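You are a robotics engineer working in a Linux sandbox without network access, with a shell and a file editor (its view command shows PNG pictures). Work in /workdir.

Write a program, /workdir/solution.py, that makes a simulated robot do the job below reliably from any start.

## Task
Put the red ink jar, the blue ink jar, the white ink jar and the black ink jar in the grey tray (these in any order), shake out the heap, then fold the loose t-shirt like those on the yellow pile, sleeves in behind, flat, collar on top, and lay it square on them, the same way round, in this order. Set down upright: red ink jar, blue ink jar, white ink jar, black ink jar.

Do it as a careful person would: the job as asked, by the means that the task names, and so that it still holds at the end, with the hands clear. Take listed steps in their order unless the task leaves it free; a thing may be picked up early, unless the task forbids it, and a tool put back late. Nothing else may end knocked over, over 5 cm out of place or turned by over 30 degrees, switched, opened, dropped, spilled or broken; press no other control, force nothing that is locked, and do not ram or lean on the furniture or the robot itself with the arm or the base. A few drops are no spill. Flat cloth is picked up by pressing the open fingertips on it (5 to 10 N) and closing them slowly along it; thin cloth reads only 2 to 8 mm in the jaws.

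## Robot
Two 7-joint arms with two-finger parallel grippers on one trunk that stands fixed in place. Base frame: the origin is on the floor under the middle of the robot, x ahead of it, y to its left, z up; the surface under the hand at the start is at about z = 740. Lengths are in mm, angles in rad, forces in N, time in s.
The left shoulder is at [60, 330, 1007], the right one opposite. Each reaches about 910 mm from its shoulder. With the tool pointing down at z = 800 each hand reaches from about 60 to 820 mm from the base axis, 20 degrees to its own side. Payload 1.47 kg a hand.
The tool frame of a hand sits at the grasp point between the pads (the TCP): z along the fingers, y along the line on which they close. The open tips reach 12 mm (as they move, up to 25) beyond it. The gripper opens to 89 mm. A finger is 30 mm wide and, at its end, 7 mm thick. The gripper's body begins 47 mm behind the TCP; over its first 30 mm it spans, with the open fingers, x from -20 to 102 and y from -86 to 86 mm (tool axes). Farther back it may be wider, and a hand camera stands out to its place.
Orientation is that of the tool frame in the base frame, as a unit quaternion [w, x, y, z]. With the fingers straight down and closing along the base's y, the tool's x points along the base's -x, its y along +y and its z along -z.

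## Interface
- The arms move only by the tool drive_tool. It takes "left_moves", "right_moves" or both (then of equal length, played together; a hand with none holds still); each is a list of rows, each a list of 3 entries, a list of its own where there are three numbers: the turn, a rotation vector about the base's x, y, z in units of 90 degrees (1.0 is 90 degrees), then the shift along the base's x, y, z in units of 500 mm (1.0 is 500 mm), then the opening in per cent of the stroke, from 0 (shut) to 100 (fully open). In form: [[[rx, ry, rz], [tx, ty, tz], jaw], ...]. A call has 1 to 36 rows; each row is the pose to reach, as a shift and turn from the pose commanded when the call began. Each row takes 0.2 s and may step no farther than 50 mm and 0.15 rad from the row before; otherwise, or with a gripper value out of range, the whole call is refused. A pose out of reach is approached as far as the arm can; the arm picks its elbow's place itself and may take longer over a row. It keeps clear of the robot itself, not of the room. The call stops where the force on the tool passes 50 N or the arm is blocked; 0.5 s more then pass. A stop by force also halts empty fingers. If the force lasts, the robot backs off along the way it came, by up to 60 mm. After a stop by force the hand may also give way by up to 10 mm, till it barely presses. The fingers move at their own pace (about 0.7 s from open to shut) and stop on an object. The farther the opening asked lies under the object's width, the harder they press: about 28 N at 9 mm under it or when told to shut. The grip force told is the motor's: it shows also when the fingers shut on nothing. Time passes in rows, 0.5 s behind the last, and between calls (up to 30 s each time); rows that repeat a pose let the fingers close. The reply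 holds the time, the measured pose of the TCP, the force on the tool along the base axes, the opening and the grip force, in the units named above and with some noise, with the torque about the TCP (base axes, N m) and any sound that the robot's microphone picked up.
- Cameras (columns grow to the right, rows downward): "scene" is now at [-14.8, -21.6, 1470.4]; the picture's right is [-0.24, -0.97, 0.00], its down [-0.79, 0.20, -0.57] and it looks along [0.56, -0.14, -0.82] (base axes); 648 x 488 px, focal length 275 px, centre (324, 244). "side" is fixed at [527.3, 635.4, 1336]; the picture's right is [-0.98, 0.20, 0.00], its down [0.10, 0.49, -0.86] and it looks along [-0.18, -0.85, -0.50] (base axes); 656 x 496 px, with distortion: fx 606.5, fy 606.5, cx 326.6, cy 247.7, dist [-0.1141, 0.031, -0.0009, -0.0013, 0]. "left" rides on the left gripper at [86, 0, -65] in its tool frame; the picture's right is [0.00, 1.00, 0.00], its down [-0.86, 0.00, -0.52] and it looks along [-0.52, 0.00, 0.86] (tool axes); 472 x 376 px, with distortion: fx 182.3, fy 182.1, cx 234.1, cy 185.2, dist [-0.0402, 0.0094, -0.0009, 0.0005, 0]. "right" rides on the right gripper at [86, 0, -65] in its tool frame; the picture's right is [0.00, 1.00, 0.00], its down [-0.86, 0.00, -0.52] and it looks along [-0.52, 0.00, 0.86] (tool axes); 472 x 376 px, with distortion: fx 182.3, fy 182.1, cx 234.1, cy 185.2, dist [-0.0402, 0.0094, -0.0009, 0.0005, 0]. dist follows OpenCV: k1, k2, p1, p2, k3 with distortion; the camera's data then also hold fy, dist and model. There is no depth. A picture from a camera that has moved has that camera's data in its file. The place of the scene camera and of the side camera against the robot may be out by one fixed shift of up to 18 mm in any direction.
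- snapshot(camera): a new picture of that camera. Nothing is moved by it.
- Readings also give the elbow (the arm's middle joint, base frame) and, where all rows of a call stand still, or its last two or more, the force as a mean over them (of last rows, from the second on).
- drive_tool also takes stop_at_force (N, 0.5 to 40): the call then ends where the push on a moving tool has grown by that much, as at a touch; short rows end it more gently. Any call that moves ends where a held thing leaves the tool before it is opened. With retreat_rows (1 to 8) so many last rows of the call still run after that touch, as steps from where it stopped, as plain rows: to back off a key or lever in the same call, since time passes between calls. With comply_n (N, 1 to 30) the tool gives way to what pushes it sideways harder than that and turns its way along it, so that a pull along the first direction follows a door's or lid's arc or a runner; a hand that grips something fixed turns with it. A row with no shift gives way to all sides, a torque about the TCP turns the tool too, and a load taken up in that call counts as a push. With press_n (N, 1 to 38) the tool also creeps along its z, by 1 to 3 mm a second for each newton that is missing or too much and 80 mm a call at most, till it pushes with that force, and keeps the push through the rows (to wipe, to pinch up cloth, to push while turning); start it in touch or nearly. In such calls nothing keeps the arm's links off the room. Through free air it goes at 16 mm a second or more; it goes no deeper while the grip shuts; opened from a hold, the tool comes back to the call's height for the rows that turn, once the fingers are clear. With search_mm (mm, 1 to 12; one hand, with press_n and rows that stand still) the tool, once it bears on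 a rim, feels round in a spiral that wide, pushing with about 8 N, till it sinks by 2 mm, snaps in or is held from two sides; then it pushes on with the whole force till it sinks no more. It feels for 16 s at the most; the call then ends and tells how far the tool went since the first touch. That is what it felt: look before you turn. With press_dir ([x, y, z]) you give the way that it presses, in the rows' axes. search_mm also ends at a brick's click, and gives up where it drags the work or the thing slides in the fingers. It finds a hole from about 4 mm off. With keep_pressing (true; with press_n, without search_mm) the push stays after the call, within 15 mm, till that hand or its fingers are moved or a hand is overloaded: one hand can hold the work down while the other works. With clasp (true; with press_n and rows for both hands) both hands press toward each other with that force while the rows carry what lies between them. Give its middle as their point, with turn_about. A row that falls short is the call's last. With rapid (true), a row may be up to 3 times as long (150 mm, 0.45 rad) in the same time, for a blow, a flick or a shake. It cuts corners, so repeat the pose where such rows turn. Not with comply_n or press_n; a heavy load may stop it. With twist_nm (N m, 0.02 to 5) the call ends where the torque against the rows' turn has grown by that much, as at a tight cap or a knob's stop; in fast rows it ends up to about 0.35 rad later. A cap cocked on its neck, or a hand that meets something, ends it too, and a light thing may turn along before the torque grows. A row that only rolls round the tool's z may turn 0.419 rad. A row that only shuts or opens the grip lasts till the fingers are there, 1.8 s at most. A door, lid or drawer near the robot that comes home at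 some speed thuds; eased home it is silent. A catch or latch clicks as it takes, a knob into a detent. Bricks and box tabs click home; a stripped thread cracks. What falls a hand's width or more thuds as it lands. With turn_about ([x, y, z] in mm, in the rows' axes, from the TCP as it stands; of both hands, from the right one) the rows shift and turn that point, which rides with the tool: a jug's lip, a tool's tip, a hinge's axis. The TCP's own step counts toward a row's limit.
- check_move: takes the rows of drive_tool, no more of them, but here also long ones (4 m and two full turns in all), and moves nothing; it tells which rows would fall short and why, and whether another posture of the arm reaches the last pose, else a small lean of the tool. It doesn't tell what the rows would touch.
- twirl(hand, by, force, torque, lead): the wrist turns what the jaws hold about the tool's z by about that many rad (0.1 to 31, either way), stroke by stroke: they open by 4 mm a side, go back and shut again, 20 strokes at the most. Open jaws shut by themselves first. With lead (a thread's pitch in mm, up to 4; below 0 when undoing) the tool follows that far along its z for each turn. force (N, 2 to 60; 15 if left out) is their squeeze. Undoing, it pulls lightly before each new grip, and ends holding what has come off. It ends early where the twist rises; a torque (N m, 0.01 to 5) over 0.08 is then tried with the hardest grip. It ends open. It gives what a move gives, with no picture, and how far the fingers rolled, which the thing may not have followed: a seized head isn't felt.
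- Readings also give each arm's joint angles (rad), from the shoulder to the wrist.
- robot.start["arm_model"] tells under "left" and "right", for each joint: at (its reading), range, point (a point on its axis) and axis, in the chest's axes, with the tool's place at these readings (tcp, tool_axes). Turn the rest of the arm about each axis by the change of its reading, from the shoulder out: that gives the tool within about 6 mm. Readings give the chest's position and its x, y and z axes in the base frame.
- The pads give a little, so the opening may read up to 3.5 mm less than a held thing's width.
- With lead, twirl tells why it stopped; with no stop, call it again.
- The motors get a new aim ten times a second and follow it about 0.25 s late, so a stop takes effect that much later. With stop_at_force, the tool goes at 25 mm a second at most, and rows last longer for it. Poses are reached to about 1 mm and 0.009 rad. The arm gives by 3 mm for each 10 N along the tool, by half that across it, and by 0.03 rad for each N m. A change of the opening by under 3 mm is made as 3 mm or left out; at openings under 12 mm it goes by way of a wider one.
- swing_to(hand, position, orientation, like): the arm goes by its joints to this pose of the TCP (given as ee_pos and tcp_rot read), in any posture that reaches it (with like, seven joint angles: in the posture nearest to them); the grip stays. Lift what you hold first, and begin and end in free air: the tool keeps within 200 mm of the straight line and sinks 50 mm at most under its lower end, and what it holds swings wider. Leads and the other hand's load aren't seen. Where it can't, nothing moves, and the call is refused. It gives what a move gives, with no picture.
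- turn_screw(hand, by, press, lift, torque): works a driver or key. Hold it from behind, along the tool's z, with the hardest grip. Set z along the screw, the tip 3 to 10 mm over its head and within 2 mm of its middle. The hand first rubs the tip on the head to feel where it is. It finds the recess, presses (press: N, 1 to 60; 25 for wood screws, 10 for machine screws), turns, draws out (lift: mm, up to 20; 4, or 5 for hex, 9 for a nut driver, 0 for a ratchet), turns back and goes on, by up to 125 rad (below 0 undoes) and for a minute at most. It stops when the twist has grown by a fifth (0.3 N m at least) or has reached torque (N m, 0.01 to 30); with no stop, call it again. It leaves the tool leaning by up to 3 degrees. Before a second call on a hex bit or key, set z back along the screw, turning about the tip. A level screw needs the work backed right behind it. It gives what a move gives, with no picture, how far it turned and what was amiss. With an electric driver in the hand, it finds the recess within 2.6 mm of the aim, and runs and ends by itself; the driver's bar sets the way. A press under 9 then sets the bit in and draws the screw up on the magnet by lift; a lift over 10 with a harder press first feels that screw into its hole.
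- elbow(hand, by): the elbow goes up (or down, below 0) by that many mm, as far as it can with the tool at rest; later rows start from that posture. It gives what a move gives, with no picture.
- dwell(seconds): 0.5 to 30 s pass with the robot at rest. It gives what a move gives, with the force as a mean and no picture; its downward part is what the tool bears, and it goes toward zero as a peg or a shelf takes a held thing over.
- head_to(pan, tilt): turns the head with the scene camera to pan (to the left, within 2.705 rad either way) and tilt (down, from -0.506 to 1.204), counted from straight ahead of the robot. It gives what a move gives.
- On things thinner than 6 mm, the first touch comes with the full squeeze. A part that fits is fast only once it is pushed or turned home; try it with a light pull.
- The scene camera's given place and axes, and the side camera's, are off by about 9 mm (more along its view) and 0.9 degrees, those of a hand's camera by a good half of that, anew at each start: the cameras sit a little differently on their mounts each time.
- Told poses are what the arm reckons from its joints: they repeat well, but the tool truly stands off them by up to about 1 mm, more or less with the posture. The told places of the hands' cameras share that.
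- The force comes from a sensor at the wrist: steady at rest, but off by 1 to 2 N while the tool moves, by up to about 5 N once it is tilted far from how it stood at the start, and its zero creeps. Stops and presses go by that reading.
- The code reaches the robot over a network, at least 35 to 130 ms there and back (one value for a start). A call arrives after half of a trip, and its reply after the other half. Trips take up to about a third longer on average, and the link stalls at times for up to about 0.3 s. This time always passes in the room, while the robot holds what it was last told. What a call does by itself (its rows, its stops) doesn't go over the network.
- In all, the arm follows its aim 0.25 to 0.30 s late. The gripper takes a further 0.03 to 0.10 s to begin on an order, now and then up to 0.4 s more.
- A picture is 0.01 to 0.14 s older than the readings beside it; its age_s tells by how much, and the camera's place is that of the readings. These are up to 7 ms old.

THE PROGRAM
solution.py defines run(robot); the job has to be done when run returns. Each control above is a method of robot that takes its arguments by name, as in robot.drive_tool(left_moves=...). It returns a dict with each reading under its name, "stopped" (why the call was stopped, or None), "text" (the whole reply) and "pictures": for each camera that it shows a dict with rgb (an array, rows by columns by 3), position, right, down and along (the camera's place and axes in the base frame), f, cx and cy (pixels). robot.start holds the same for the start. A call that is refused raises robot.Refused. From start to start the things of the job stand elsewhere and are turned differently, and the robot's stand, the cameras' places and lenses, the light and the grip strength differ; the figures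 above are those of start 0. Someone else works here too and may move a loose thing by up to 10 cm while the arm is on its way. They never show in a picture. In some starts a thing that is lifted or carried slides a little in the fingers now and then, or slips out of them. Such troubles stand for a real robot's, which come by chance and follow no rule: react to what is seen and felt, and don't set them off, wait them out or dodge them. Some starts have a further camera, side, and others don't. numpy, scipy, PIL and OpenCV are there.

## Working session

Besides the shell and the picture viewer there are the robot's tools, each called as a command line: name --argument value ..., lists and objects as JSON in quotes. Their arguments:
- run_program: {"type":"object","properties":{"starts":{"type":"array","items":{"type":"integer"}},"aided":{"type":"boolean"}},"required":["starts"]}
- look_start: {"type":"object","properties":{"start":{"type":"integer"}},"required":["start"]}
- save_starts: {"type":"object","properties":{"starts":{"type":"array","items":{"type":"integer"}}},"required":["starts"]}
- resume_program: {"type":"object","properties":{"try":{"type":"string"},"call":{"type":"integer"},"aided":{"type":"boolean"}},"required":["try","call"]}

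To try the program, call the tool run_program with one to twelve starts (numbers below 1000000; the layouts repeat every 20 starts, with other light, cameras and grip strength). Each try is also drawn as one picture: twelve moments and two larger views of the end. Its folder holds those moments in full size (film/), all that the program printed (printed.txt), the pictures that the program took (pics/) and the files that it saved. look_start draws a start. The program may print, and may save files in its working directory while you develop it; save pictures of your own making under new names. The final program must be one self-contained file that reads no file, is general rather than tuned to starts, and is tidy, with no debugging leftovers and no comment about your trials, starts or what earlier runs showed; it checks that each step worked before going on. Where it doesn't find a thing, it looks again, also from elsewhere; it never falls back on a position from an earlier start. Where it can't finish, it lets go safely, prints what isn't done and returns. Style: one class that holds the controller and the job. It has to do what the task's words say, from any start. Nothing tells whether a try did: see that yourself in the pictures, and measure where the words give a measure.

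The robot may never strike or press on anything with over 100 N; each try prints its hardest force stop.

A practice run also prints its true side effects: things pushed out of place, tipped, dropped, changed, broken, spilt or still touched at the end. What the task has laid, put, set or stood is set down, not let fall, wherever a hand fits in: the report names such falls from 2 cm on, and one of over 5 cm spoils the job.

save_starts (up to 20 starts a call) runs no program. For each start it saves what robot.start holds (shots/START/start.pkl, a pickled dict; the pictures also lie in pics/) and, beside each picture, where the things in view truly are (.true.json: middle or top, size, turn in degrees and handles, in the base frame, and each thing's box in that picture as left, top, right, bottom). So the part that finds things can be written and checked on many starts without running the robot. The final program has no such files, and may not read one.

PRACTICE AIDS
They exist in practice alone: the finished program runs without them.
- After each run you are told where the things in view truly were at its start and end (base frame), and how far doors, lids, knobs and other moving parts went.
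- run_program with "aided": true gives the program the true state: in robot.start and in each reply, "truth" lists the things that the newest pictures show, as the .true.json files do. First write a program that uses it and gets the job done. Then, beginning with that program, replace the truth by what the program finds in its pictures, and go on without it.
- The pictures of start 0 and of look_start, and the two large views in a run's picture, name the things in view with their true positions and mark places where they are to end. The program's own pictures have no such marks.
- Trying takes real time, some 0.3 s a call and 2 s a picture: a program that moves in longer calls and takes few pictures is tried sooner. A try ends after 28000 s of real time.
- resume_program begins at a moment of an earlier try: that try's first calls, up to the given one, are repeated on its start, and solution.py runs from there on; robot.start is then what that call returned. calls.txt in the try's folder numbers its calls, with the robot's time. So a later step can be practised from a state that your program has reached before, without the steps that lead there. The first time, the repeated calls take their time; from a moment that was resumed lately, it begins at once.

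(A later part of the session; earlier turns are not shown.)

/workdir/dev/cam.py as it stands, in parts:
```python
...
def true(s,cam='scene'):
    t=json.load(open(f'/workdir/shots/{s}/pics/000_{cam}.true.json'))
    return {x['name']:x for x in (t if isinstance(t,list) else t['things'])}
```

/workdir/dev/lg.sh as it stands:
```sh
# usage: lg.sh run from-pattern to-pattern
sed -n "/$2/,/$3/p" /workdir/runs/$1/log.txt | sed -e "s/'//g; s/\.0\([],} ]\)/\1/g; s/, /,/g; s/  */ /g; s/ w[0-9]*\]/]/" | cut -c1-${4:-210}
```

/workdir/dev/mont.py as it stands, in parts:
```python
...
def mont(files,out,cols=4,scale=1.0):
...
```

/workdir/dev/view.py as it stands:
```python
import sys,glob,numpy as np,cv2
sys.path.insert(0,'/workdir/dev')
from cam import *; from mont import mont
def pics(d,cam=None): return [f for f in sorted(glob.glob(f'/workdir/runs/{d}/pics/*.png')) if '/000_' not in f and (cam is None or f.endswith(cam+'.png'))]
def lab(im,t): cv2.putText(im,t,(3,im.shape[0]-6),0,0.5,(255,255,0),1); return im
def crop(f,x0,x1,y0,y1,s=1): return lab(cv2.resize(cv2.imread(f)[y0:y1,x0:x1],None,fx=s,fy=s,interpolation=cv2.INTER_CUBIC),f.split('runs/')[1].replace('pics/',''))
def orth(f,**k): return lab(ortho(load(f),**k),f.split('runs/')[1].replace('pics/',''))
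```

View /tmp/a.png

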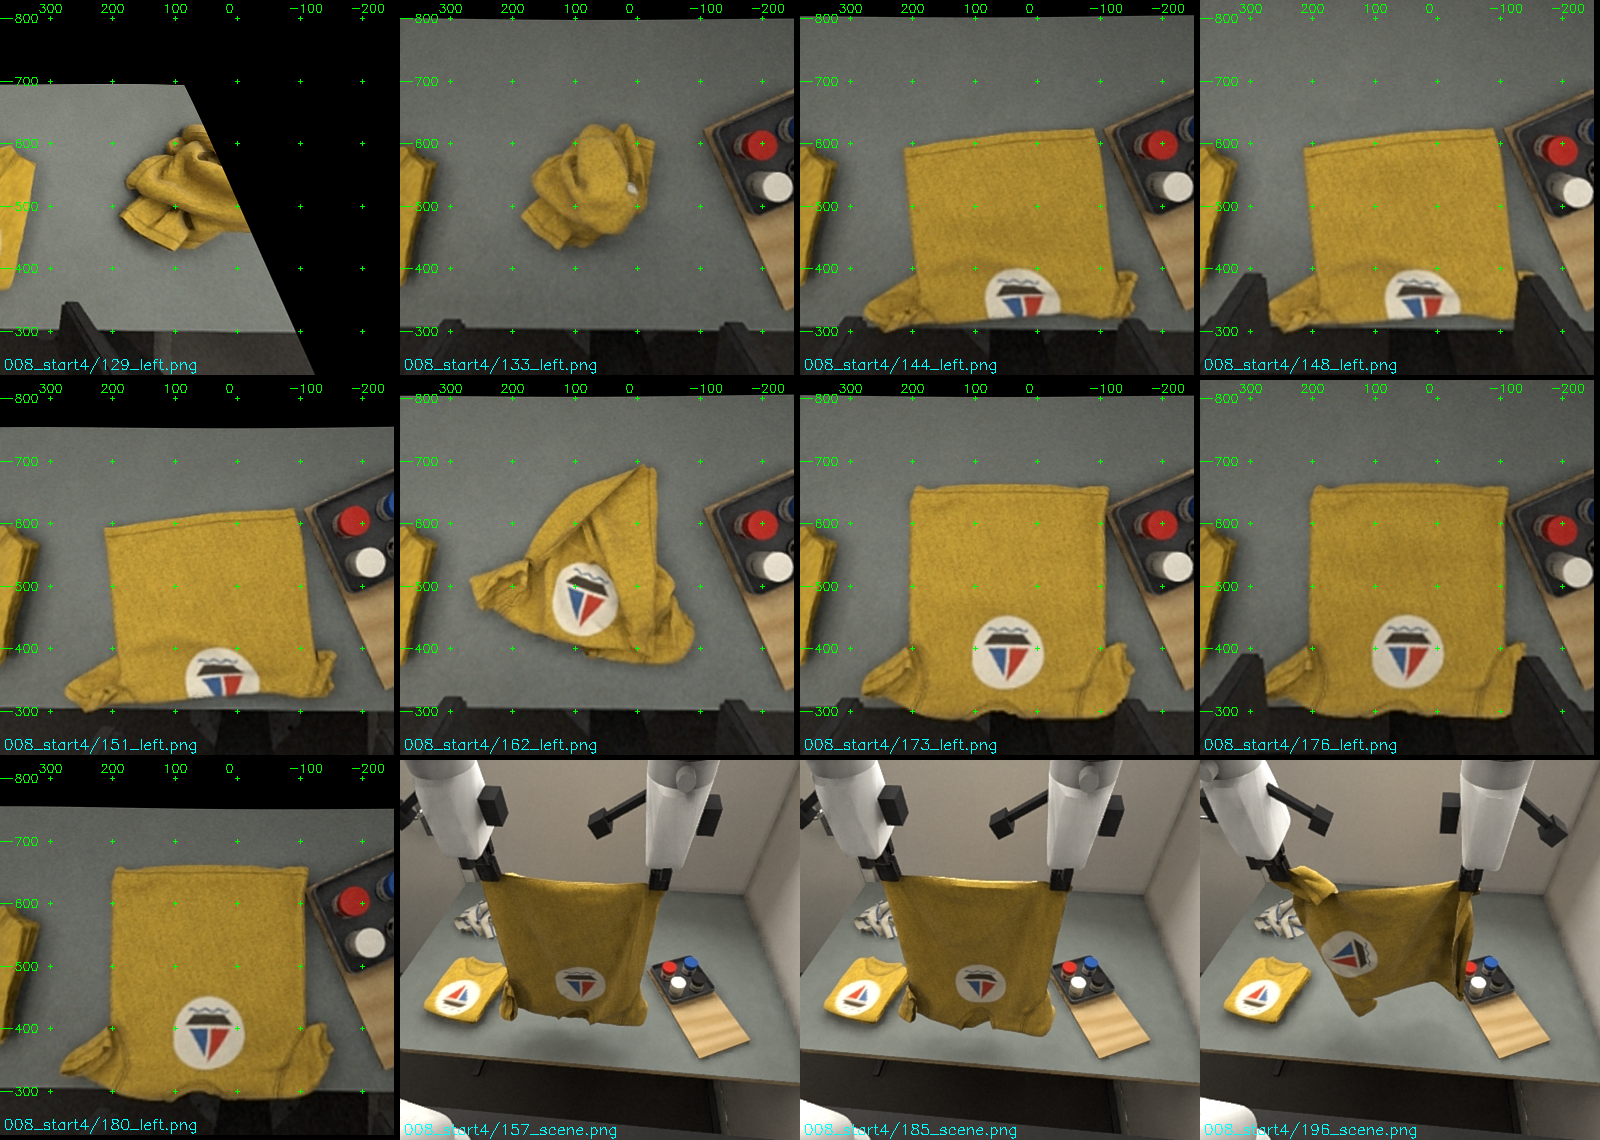

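```bash
cd /workdir && sh dev/lg.sh 008_start0 "\] flat" "zzzz" 330 | head -50; python - <<'E'
import sys; sys.path.insert(0,'dev')
from view import *
ims=[]
for s in (0,1,5):
    fs=pics(f'008_start{s}','left'); print([f.split('/')[-1][:3] for f in fs])
E
```

```text
[183.6] flat {origin: [746.8,78.2],along: [-1,0.028],half: 158.6,length: 421} {centre: [527,84,745],corners: [[393,272,746],[375,-87,749],[748,-79,750],[747,236,750]],top_z: 773,own_corners: [[741,229,748],[748,-79,750],[444,-72,741],[441,249,748]],lies_open: 0.94,neck: [330,82,743]}
[186.1] pinch<fold_side ok | L [716,-78,783,179,22,0] F[0,0.1,-0.6] o36 g0 | R [447,-110,778,178,0,0] F[-0.1,-0.3,0.2] o36.7 g0.2 
[187.9] pinch<fold_side ok | L [716,-61,770,179,22,0] F[-0.1,-0.2,1.4] o2.2 g28.4 | R [450,-91,770,178,1,0] F[-1,-2,9.9] o2.9 g28.1 
[191] fold_side<run ok | L [718,33,775,179,22,0] F[0.2,0.4,-0.1] o2.2 g28.1 | R [453,76,773,178,0,0] F[0.1,-1.2,4.3] o2.5 g28.2 
[193.2] let_go<fold_side ok | L [718,62,844,179,22,0] F[-0.1,0.2,-0.6] o29.9 g0 | R [453,104,840,178,0,0] F[-0.2,-0.4,-0.1] o29.5 g0 
[197] side -1 True {origin: [752.5,77.3],along: [-1,0.025],half: 158.6,length: 421} {centre: [527,111,746],corners: [[332,6,744],[752,-15,744],[747,236,750],[393,273,745]],top_z: 777,own_corners: [[741,229,748],[746,28,759],[455,50,765],[441,249,748]],lies_open: 0.74,neck: [330,84,742]}
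[199.9] pinch<fold_side ok | L [735,236,780,179,8,0] F[0.1,-0.2,-0.3] o36 g0.1 | R [466,261,781,268,1,28] F[-0.5,-0.6,-0.3] o36.4 g0.1 
[201.7] pinch<fold_side ok | L [735,219,768,179,8,0] F[-0.1,0.3,2.9] o2.5 g27.5 | R [467,261,771,268,2,28] F[0.2,-0.7,3.5] o6.8 g4.2 
[203.9] fold_side<run ok | L [731,123,773,179,8,0] F[-1.4,-0.3,0.2] o2.5 g28.2 | R [461,73,780,268,2,29] F[0,1.9,10.1] o6.8 g4.2 
[206.1] let_go<fold_side ok | L [731,96,841,179,8,0] F[0.1,0,-0.2] o29.5 g0 | R [459,40,843,268,1,28] F[-0.6,-0.5,-0.3] o29.5 g0 
[209.5] side 1 True {origin: [738.3,80.1],along: [-0.992,-0.122],half: 78.8,length: 421.1,spread: 93.1} {centre: [518,56,749],corners: [[305,106,742],[327,-31,752],[749,-4,745],[731,166,752]],top_z: 782,own_corners: [[736,115,750],[737,37,759],[445,14,765],[456,61,757]],lies_open: 0.47,neck: [320,51,742]}
[212.2] pinch<fold_in_half ok | L [325,89,780,277,0,0] F[0.2,-0.1,-0.2] o41.8 g0.1 | R [336,-30,779,97,0,0] F[-0.1,-0.4,0] o42.5 g0 
[214] pinch<fold_in_half ok | L [347,92,769,277,0,0] F[-0.8,-0.6,5.5] o1.4 g27.6 | R [358,-27,769,97,0,0] F[-1.5,-0.4,6.4] o4 g27.8 
[217.8] fold_in_half<run ok | L [702,135,777,277,25,3] F[0.6,0.3,0.9] o1.1 g27.6 | R [721,18,778,97,25,3] F[0,-0.3,3.9] o3.6 g27.6 
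[220] let_go<fold_in_half ok | L [734,140,846,277,25,3] F[0,0.3,-0.7] o35.3 g0 | R [752,21,845,97,24,3] F[0.4,0.4,1.4] o34.9 g0 
[224.4] half True {area: 31816.1,centre: [665.7,68.9],ahead: [0.987,0.161],width: 172.2,length: 199.7} {centre: [647,70,755],corners: [[543,121,753],[583,-36,752],[767,-2,750],[744,171,765]],top_z: 787,own_corners: [[745,118,750],[752,53,749],[653,45,745],[612,88,760]],lies_open: 0.25,neck: [748,119,753]}
[226.3] pinch<lay_on_pile ok | L [570,54,778,99,0,0] F[0.8,-0.1,1.3] o50 g0.1 
[228.7] pinch<lay_on_pile SHORT | L [596,55,775,99,1,0] F[-0.9,0.1,13.3] o8.3 g28.1 want [595,57,765,99,0,0] time_s: 228.7 left_ee_pos: [596.4,55.3,774.7] left_tcp_rot: [-0.004,0.762,-0.648,0.007] left_ft_force: [-0.9,0.1,13.3] left_mean force: [-1.12,-0.11,12.57] left_ft_torque: [0.08,-0.07,0.04] left_opening: 8.3 left_grip_for
[230.6] let_go<pinch SHORT | L [594,58,836,99,0,0] F[0,-0.6,-0.1] o29.5 g0 want [596,55,845,99,1,0] time_s: 230.6 left_ee_pos: [594.3,58,835.9] left_tcp_rot: [-0.001,0.761,-0.649,0] left_ft_force: [0,-0.6,-0.1] left_ft_torque: [0.08,0.01,-0.01] left_opening: 29.5 left_grip_force: 0 left_joint angles: [-0.227,0.81,0.925,1.6,-0.71
[234.2] laid False {area: 32101.9,centre: [513.4,426],ahead: [0.969,0.249],width: 170.1,length: 196.5} {centre: [657,67,754],corners: [[555,119,750],[582,-33,750],[776,-10,750],[743,175,752]],top_z: 781,own_corners: [[758,114,750],[764,45,749],[662,42,745],[626,88,756]],lies_open: 0.25,neck: [757,111,752]}
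[236.3] park<run ok | L [430,340,999,180,0,0] F[0.2,0.2,-0.2] o88.9 g0.1 | R [430,-251,999,180,0,0] F[0.2,-0.4,-0.1] o34.9 g0 
['119', '122', '126', '129', '132', '136', '139', '143', '154', '157', '161', '173', '181', '189', '197', '204']
['135', '138', '142', '145', '149', '152', '155', '159', '169', '173', '176', '188', '196', '204', '212', '215', '218']
['133', '137', '140', '143', '147', '150', '153', '157', '167', '179', '187', '195', '203', '214']
```

```bash
cd /workdir && python - <<'E'
import sys; sys.path.insert(0,'dev')
from view import *
ims=[]
for s,ns in ((0,(173,181,189,197)),(1,(188,196,204,212)),(5,(179,187,195,203))):
    ims+=[orth(f'/workdir/runs/008_start{s}/pics/{n}_left.png',xr=(280,820),yr=(-170,330),res=1.25) for n in ns]
mont(ims,'/tmp/a.png',4)
E
```

```text
(no output)
```

View /tmp/a.png

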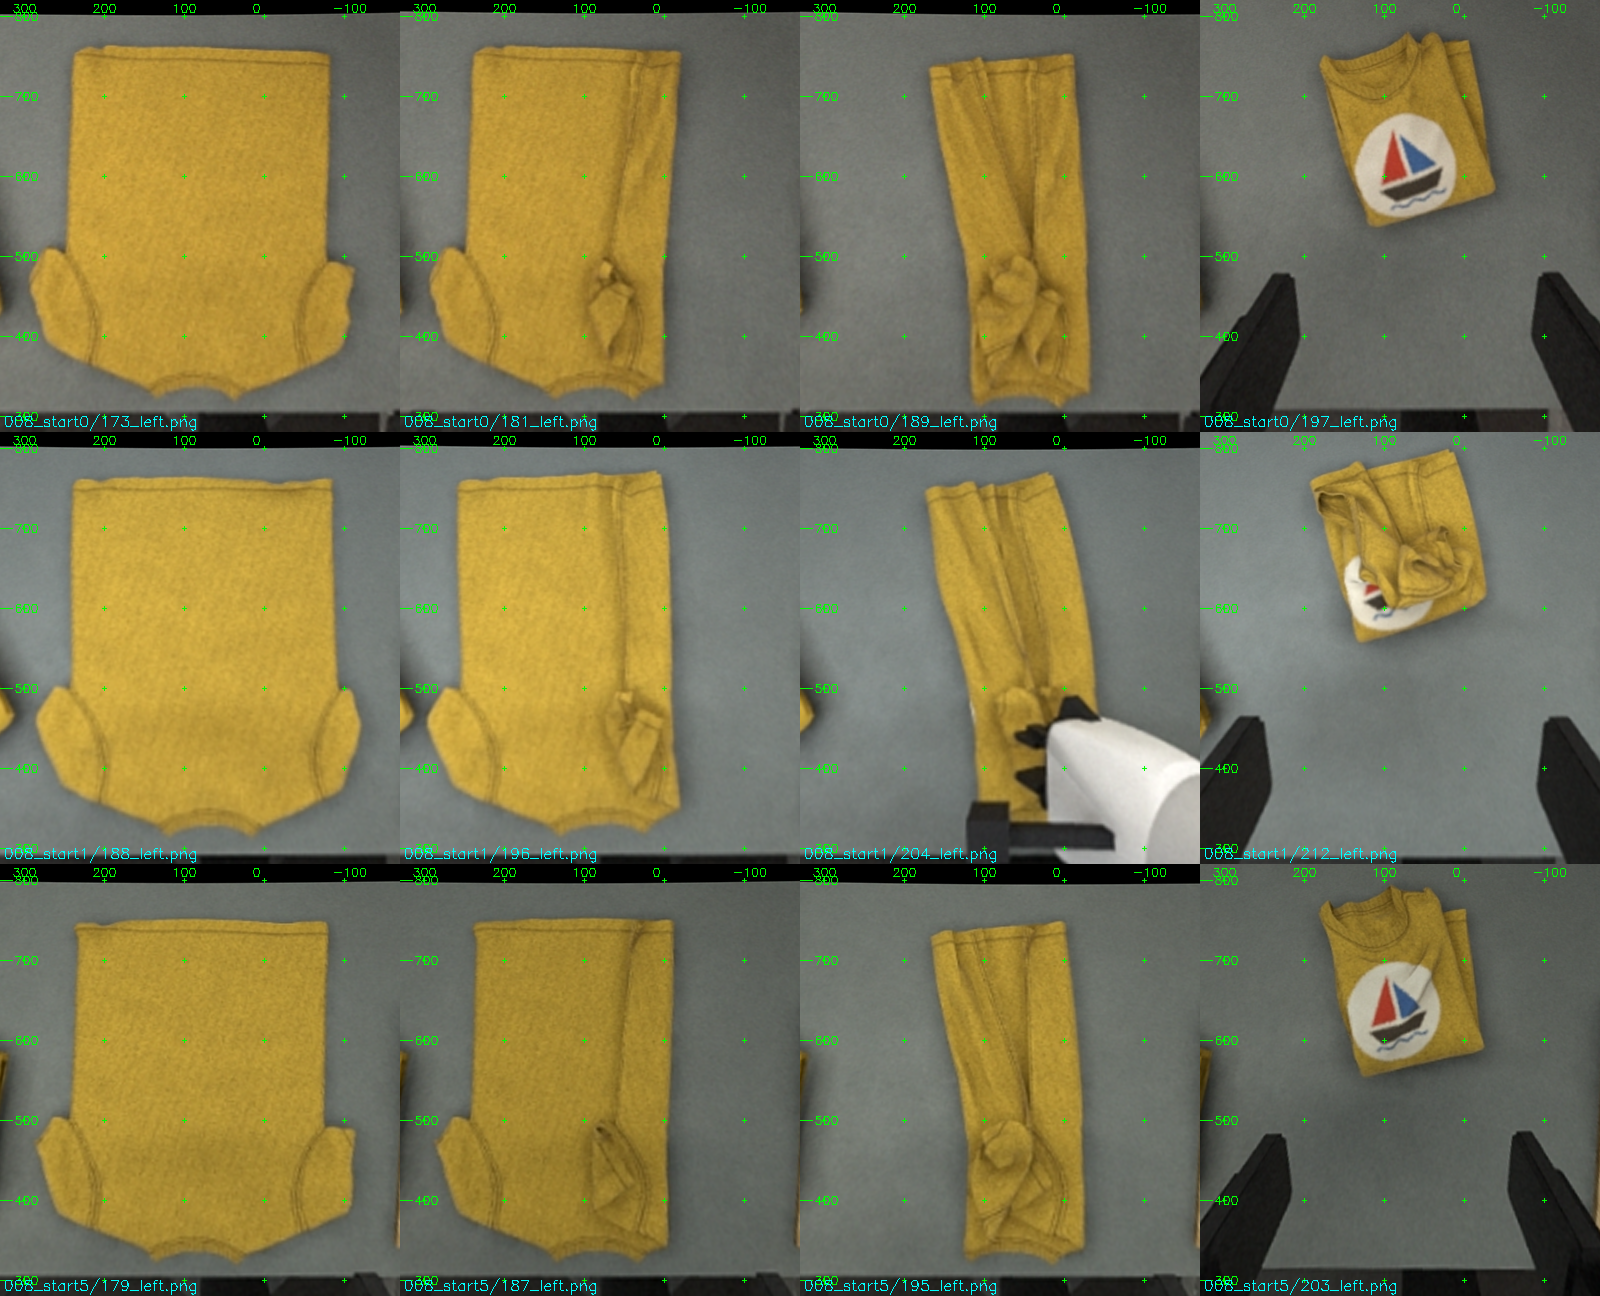

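```bash
cd /workdir && python - <<'E'
import sys; sys.path.insert(0,'dev')
from view import *
ims=[]
for s,n in ((0,154),(0,173),(1,169),(1,188),(5,167),(5,179),(4,173),(2,0)):
    if n: ims+=[orth(f'/workdir/runs/008_start{s}/pics/{n}_left.png',xr=(270,560),yr=(-190,330),res=0.66)]
mont(ims[:6],'/tmp/a.png',2)
E
ls runs/008_start0/film runs/008_start5/pics | tail -50
```

```text
112_right.json
112_right.png
116_right.json
116_right.png
118_right.json
118_right.png
122_right.json
122_right.png
124_right.json
124_right.png
127_right.json
127_right.png
130_right.json
130_right.png
133_left.json
133_left.png
137_left.json
137_left.png
140_left.json
140_left.png
143_left.json
143_left.png
147_left.json
147_left.png
150_left.json
150_left.png
153_left.json
153_left.png
157_left.json
157_left.png
167_left.json
167_left.png
173_scene.json
173_scene.png
179_left.json
179_left.png
187_left.json
187_left.png
195_left.json
195_left.png
203_left.json
203_left.png
208_scene.json
208_scene.png
209_side.json
209_side.png
214_left.json
214_left.png
215_side.json
215_side.png
```

View /tmp/a.png

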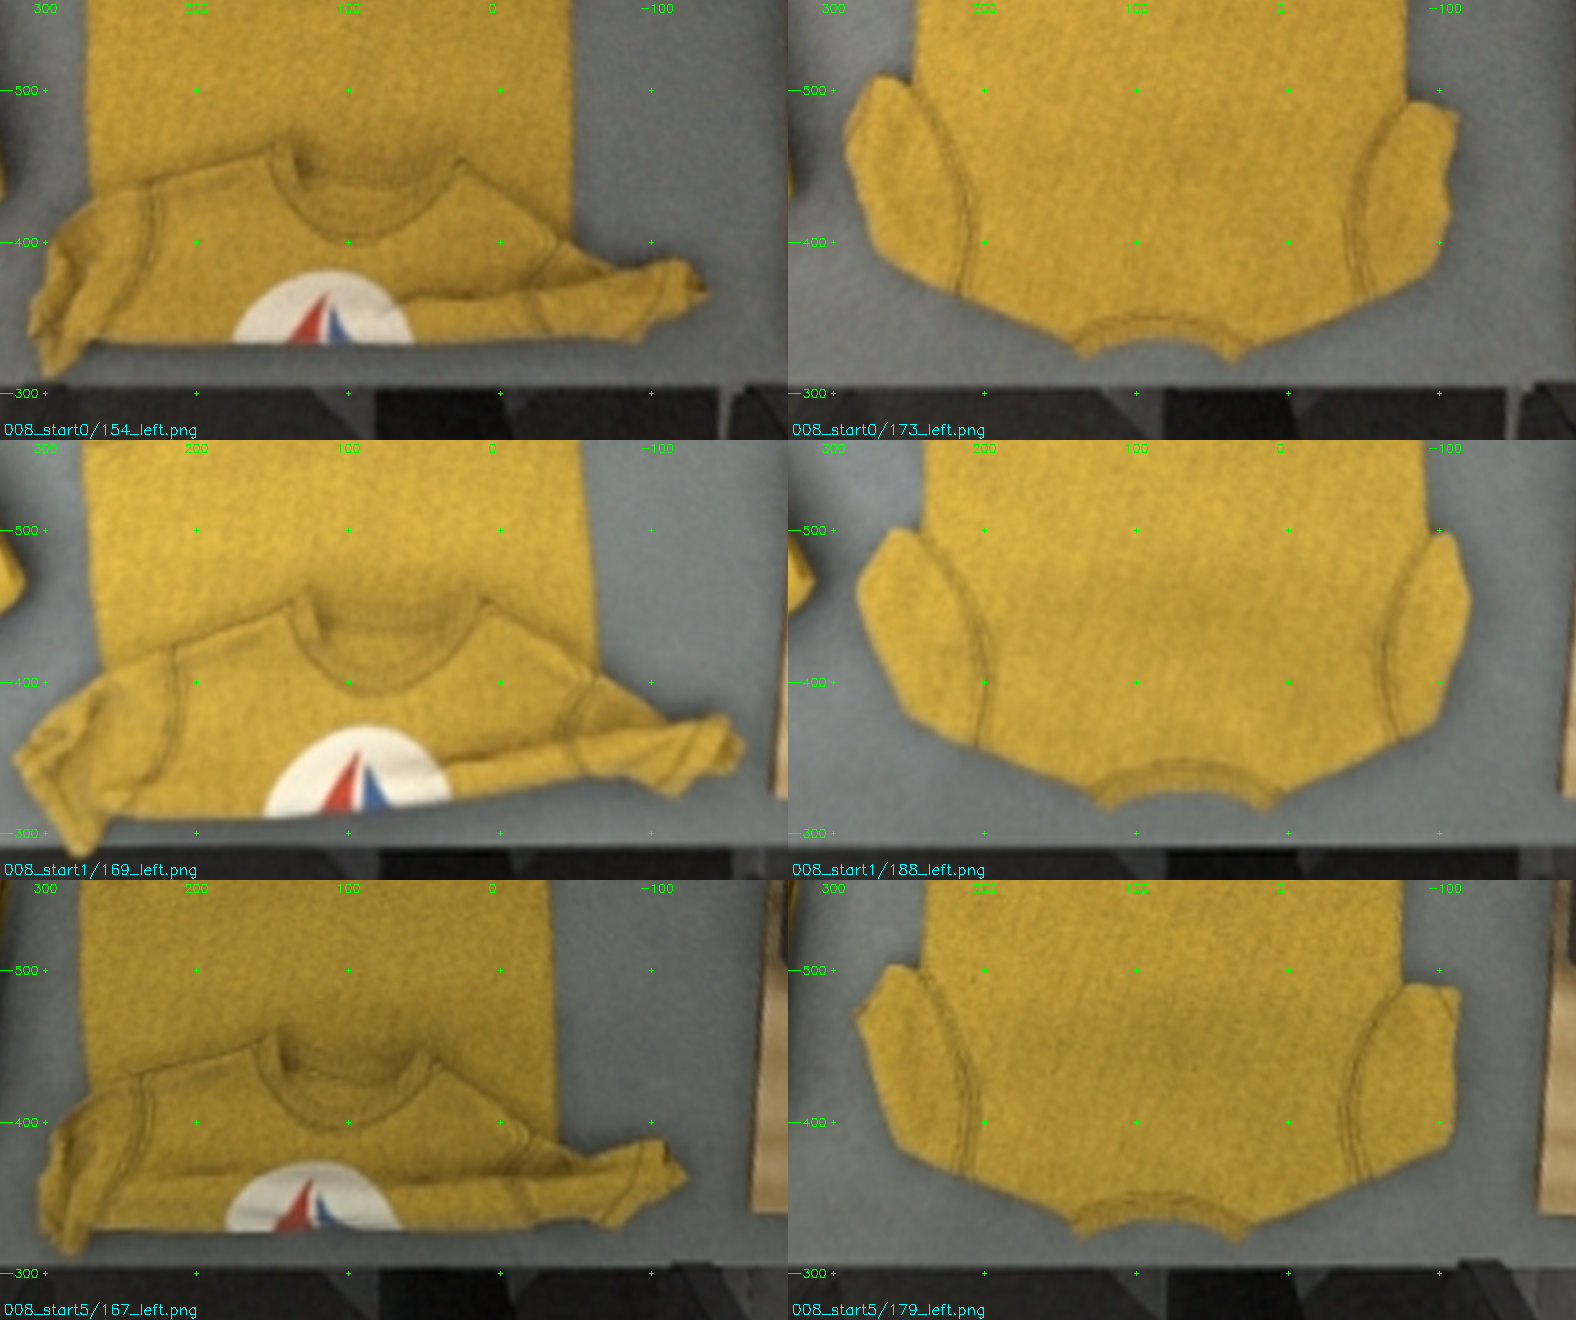

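```bash
cd /workdir && ls runs/008_start5/ runs/008_start5/film 2>/dev/null| head -30; python - <<'E'
import sys; sys.path.insert(0,'dev')
from view import *
d='/workdir/runs/008_start5/pics/'
ims=[crop(d+'209_side.png',0,656,0,496,1.2),crop(d+'215_side.png',0,656,0,496,1.2),crop(d+'214_left.png',0,472,0,376,1.6),crop(d+'173_scene.png',100,500,60,380,1.9)]
mont(ims,'/tmp/a.png',2)
E
sh dev/lg.sh 008_start5 "\] half" "zzzz" 330 | head -50
```

```text
runs/008_start5/:
calls.txt
film
film.png
log.txt
pics
printed.txt
solution.py

runs/008_start5/film:
00_0s.png
01_18s.png
02_36s.png
03_53s.png
04_71s.png
05_88s.png
06_112s.png
07_133s.png
08_161s.png
09_187s.png
10_219s.png
11_246s.png
[225.8] half True {area: 30848.6,centre: [686,70.1],ahead: [0.98,0.199],width: 160.2,length: 207.8} {centre: [670,76,755],corners: [[560,122,764],[596,-26,761],[768,-4,753],[759,177,764]],top_z: 785,own_corners: [[753,106,754],[759,46,749],[706,62,747],[625,117,764]],lies_open: 0.25,neck: [779,127,747]}
[227.6] pinch<lay_on_pile ok | L [587,51,777,102,1,0] F[0.8,0,1.4] o50 g0.3 
[229.9] pinch<lay_on_pile ok | L [613,53,773,101,1,0] F[-1,0.1,12.3] o8 g21.1 
[235.1] lay_on_pile<run ok | L [605,411,989,83,16,-2] F[0,-0.4,-0.4] o7.5 g20.7 
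[235.1] hang {centre: [620,413,887],corners: [[574,350,955],[647,334,791],[672,481,794],[587,480,931]],top_z: 988,own_corners: [[629,407,785],[634,399,806],[607,398,847],[628,463,915]],lies_open: 0.09,neck: [649,424,778]}
[239] lay_on_pile<run SHORT | L [434,435,809,83,31,-3] F[1,-0.3,5.4] o8 g20.4 want [421,433,786,83,30,-4] stopped in row 11 (left hand): the force on the tool passed its limit at 50 N (the readings are from after the stop); the commanded pose is now the me 
[241.3] lay_on_pile<run ok | L [362,441,834,83,30,-4] F[0.4,-0.4,0] o22.5 g0.1 
[243.8] laid True {area: 35869.5,centre: [477.6,424.2],ahead: [1,-0.02],width: 165.2,length: 231} {centre: [470,429,797],corners: [[363,369,784],[566,344,796],[594,484,800],[387,512,792]],top_z: 823,own_corners: [[575,416,786],[549,402,793],[504,404,792],[447,479,808]],lies_open: 0.23,neck: [582,429,792]}
[245.8] park<run ok | L [430,341,1000,180,0,0] F[0.3,-0.3,0.2] o88.8 g0 | R [431,-253,999,180,0,0] F[0.1,-0.4,-0.2] o35.2 g0 
```

View /tmp/a.png

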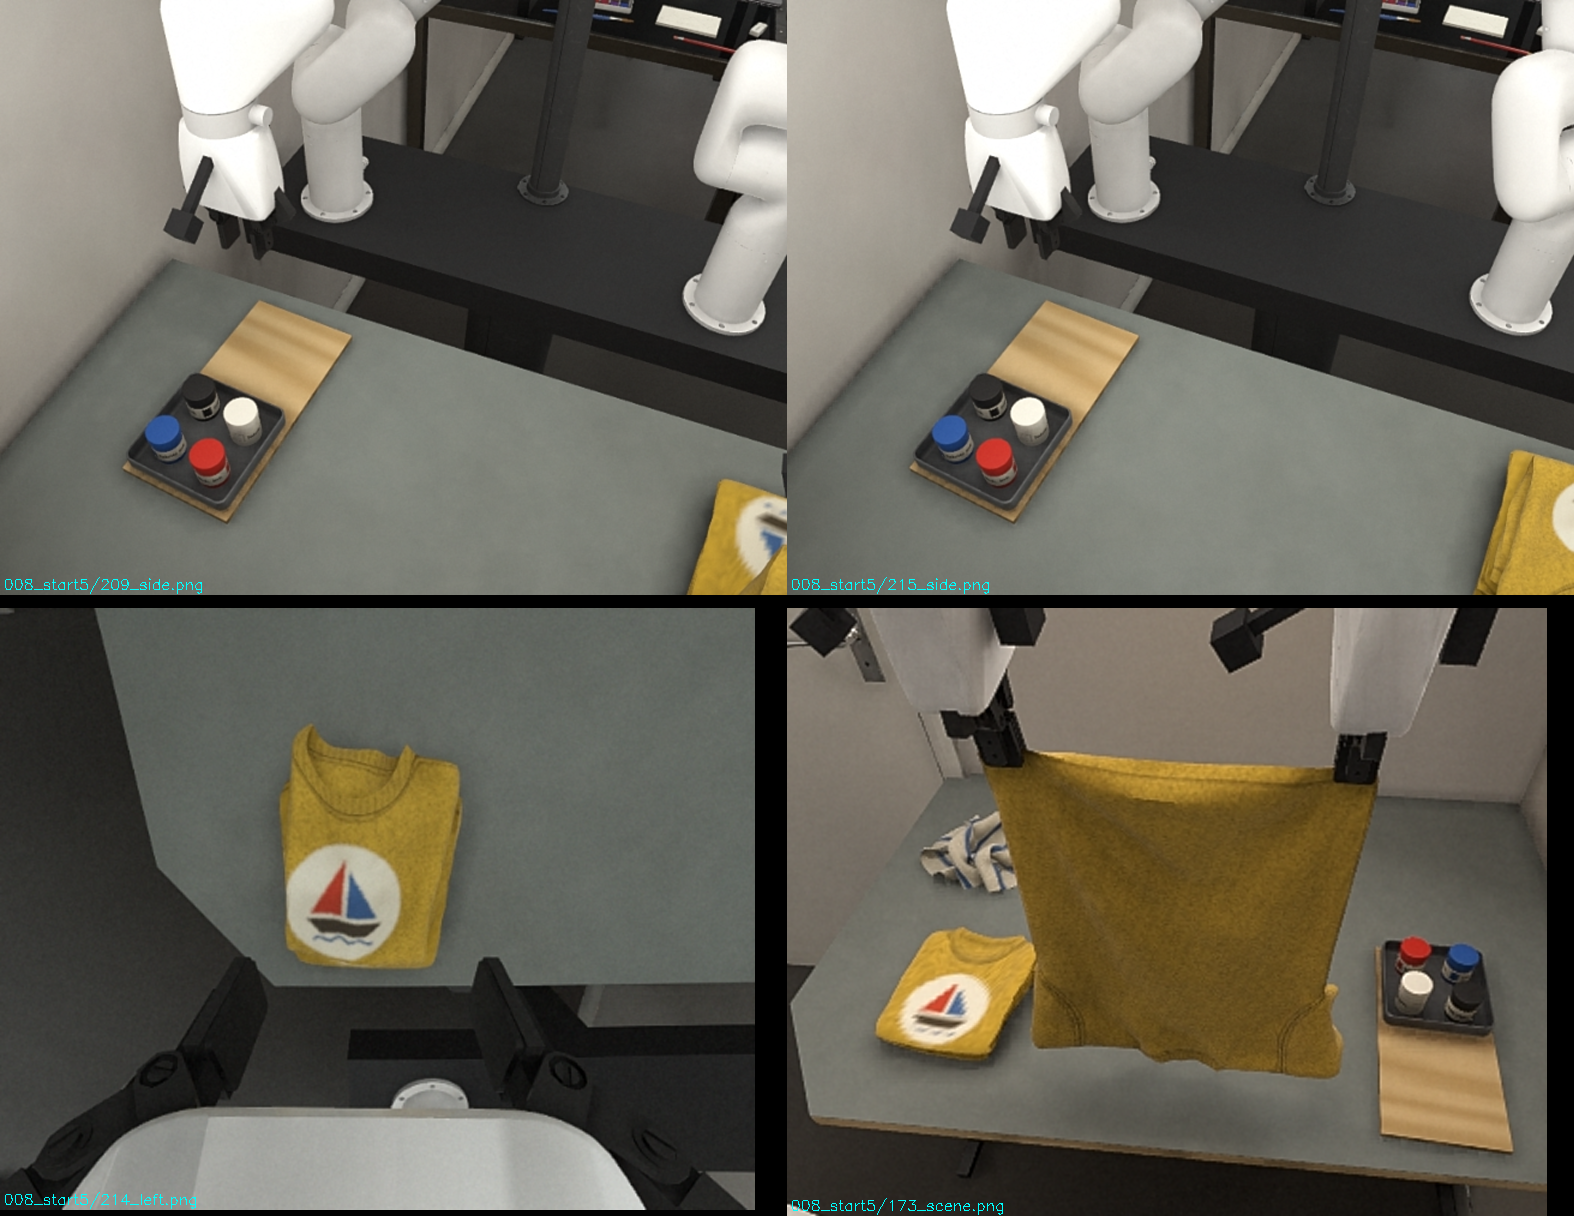

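```bash
cd /workdir && python - <<'E'
import sys; sys.path.insert(0,'dev')
from view import *
def poly(t):
    a=np.radians(t['yaw']); u=np.array([np.cos(a),np.sin(a)]); v=np.array([-u[1],u[0]]); c=np.array(t['centre'][:2]); s=t['size']
    P=[c+u*s[0]/2*i+v*s[1]/2*j for i,j in((1,1),(1,-1),(-1,-1),(-1,1))]
    return np.concatenate([np.linspace(P[i],P[(i+1)%4],200) for i in range(4)])
for k in range(20):
    T={}
    for cam in('scene','left','right','side'):
        try: T.update(true(k,cam))
        except Exception as e: pass
    if k==0: print({n:{a:b for a,b in t.items() if a!='box'} for n,t in T.items() if 'ink' not in n})
    out=[]
    for n in ('jar board','grey tray','folded yellow t-shirt'):
        if n not in T: out.append(None); continue
        P=poly(T[n]); f=(np.min if n.startswith('f') else np.max)
        out.append([int(f(P[(P[:,0]>a)&(P[:,0]<b),1])) if ((P[:,0]>a)&(P[:,0]<b)).any() else 0 for a,b in((390,490),(590,690),(300,760))])
    print(k,out,T['grey tray']['yaw'])
E
```

```text
{'jar tray': {'name': 'jar tray', 'top': [556.0, -273.0, 753.0], 'size': [144.0, 144.0], 'yaw': -89.0}, 'yellow t-shirt': {'name': 'yellow t-shirt', 'centre': [539.0, 93.0, 772.0], 'corners': [[438.0, 144.0, 744.0], [587.0, -24.0, 748.0], [638.0, 49.0, 742.0], [468.0, 193.0, 744.0]], 'top_z': 851.0, 'own_corners': [[460.0, 89.0, 741.0], [532.0, 97.0, 741.0], [588.0, -5.0, 741.0], [484.0, 170.0, 741.0]], 'lies_open': 0.21, 'neck': [623.0, 71.0, 745.0]}, 'jar board': {'name': 'jar board', 'centre': [476.0, -275.0, 744.0], 'size': [160.0, 320.0, 9.0], 'yaw': -89.0, 'tilt': 0, 'foot_top_z': [740.0, 749.0]}, 'grey tray': {'name': 'grey tray', 'centre': [556.0, -273.0, 761.0], 'size': [150.0, 150.0, 25.0], 'yaw': -89.0, 'tilt': 0, 'foot_top_z': [749.0, 774.0]}}
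0 [[-194, -192, -192], [-199, -196, -196], None] -89.0
1 [[-178, -196, -173], [-259, -201, -192], None] -95.0
2 [[-190, -184, -184], [0, -190, -190], None] -88.0
3 [[-168, -189, -162], [-291, -193, -184], [322, 353, 322]] -96.0
4 [[-162, -101, -101], [-167, -107, -107], None] -66.0
5 [[-175, -186, -172], [0, -191, -187], None] -93.0
6 [[-159, -194, -150], [-259, -199, -184], None] -100.0
7 [[-204, -199, -199], [0, -205, -205], None] -88.0
8 [[-200, -184, -184], [-205, -189, -189], None] -84.0
9 [[-241, -229, -229], [-245, -234, -234], None] -84.0
10 [[-194, -163, -163], [0, -169, -169], None] -79.0
11 [[-183, -172, -172], [0, -177, -177], None] -86.0
12 [[-179, -162, -162], [0, -168, -168], None] -84.0
13 [[-180, -187, -178], [-210, -193, -190], None] -92.0
14 [[-210, -204, -204], [0, -209, -209], [313, 342, 313]] -88.0
15 [[-183, -170, -170], [-188, -175, -175], None] -85.0
16 [[-152, -143, -143], [0, -149, -149], None] -87.0
17 [[-194, -194, -194], [0, -198, -198], None] -90.0
18 [[-205, -208, -204], [-212, -214, -212], None] -91.0
19 [[-162, -144, -144], [0, -150, -150], None] -84.0
```

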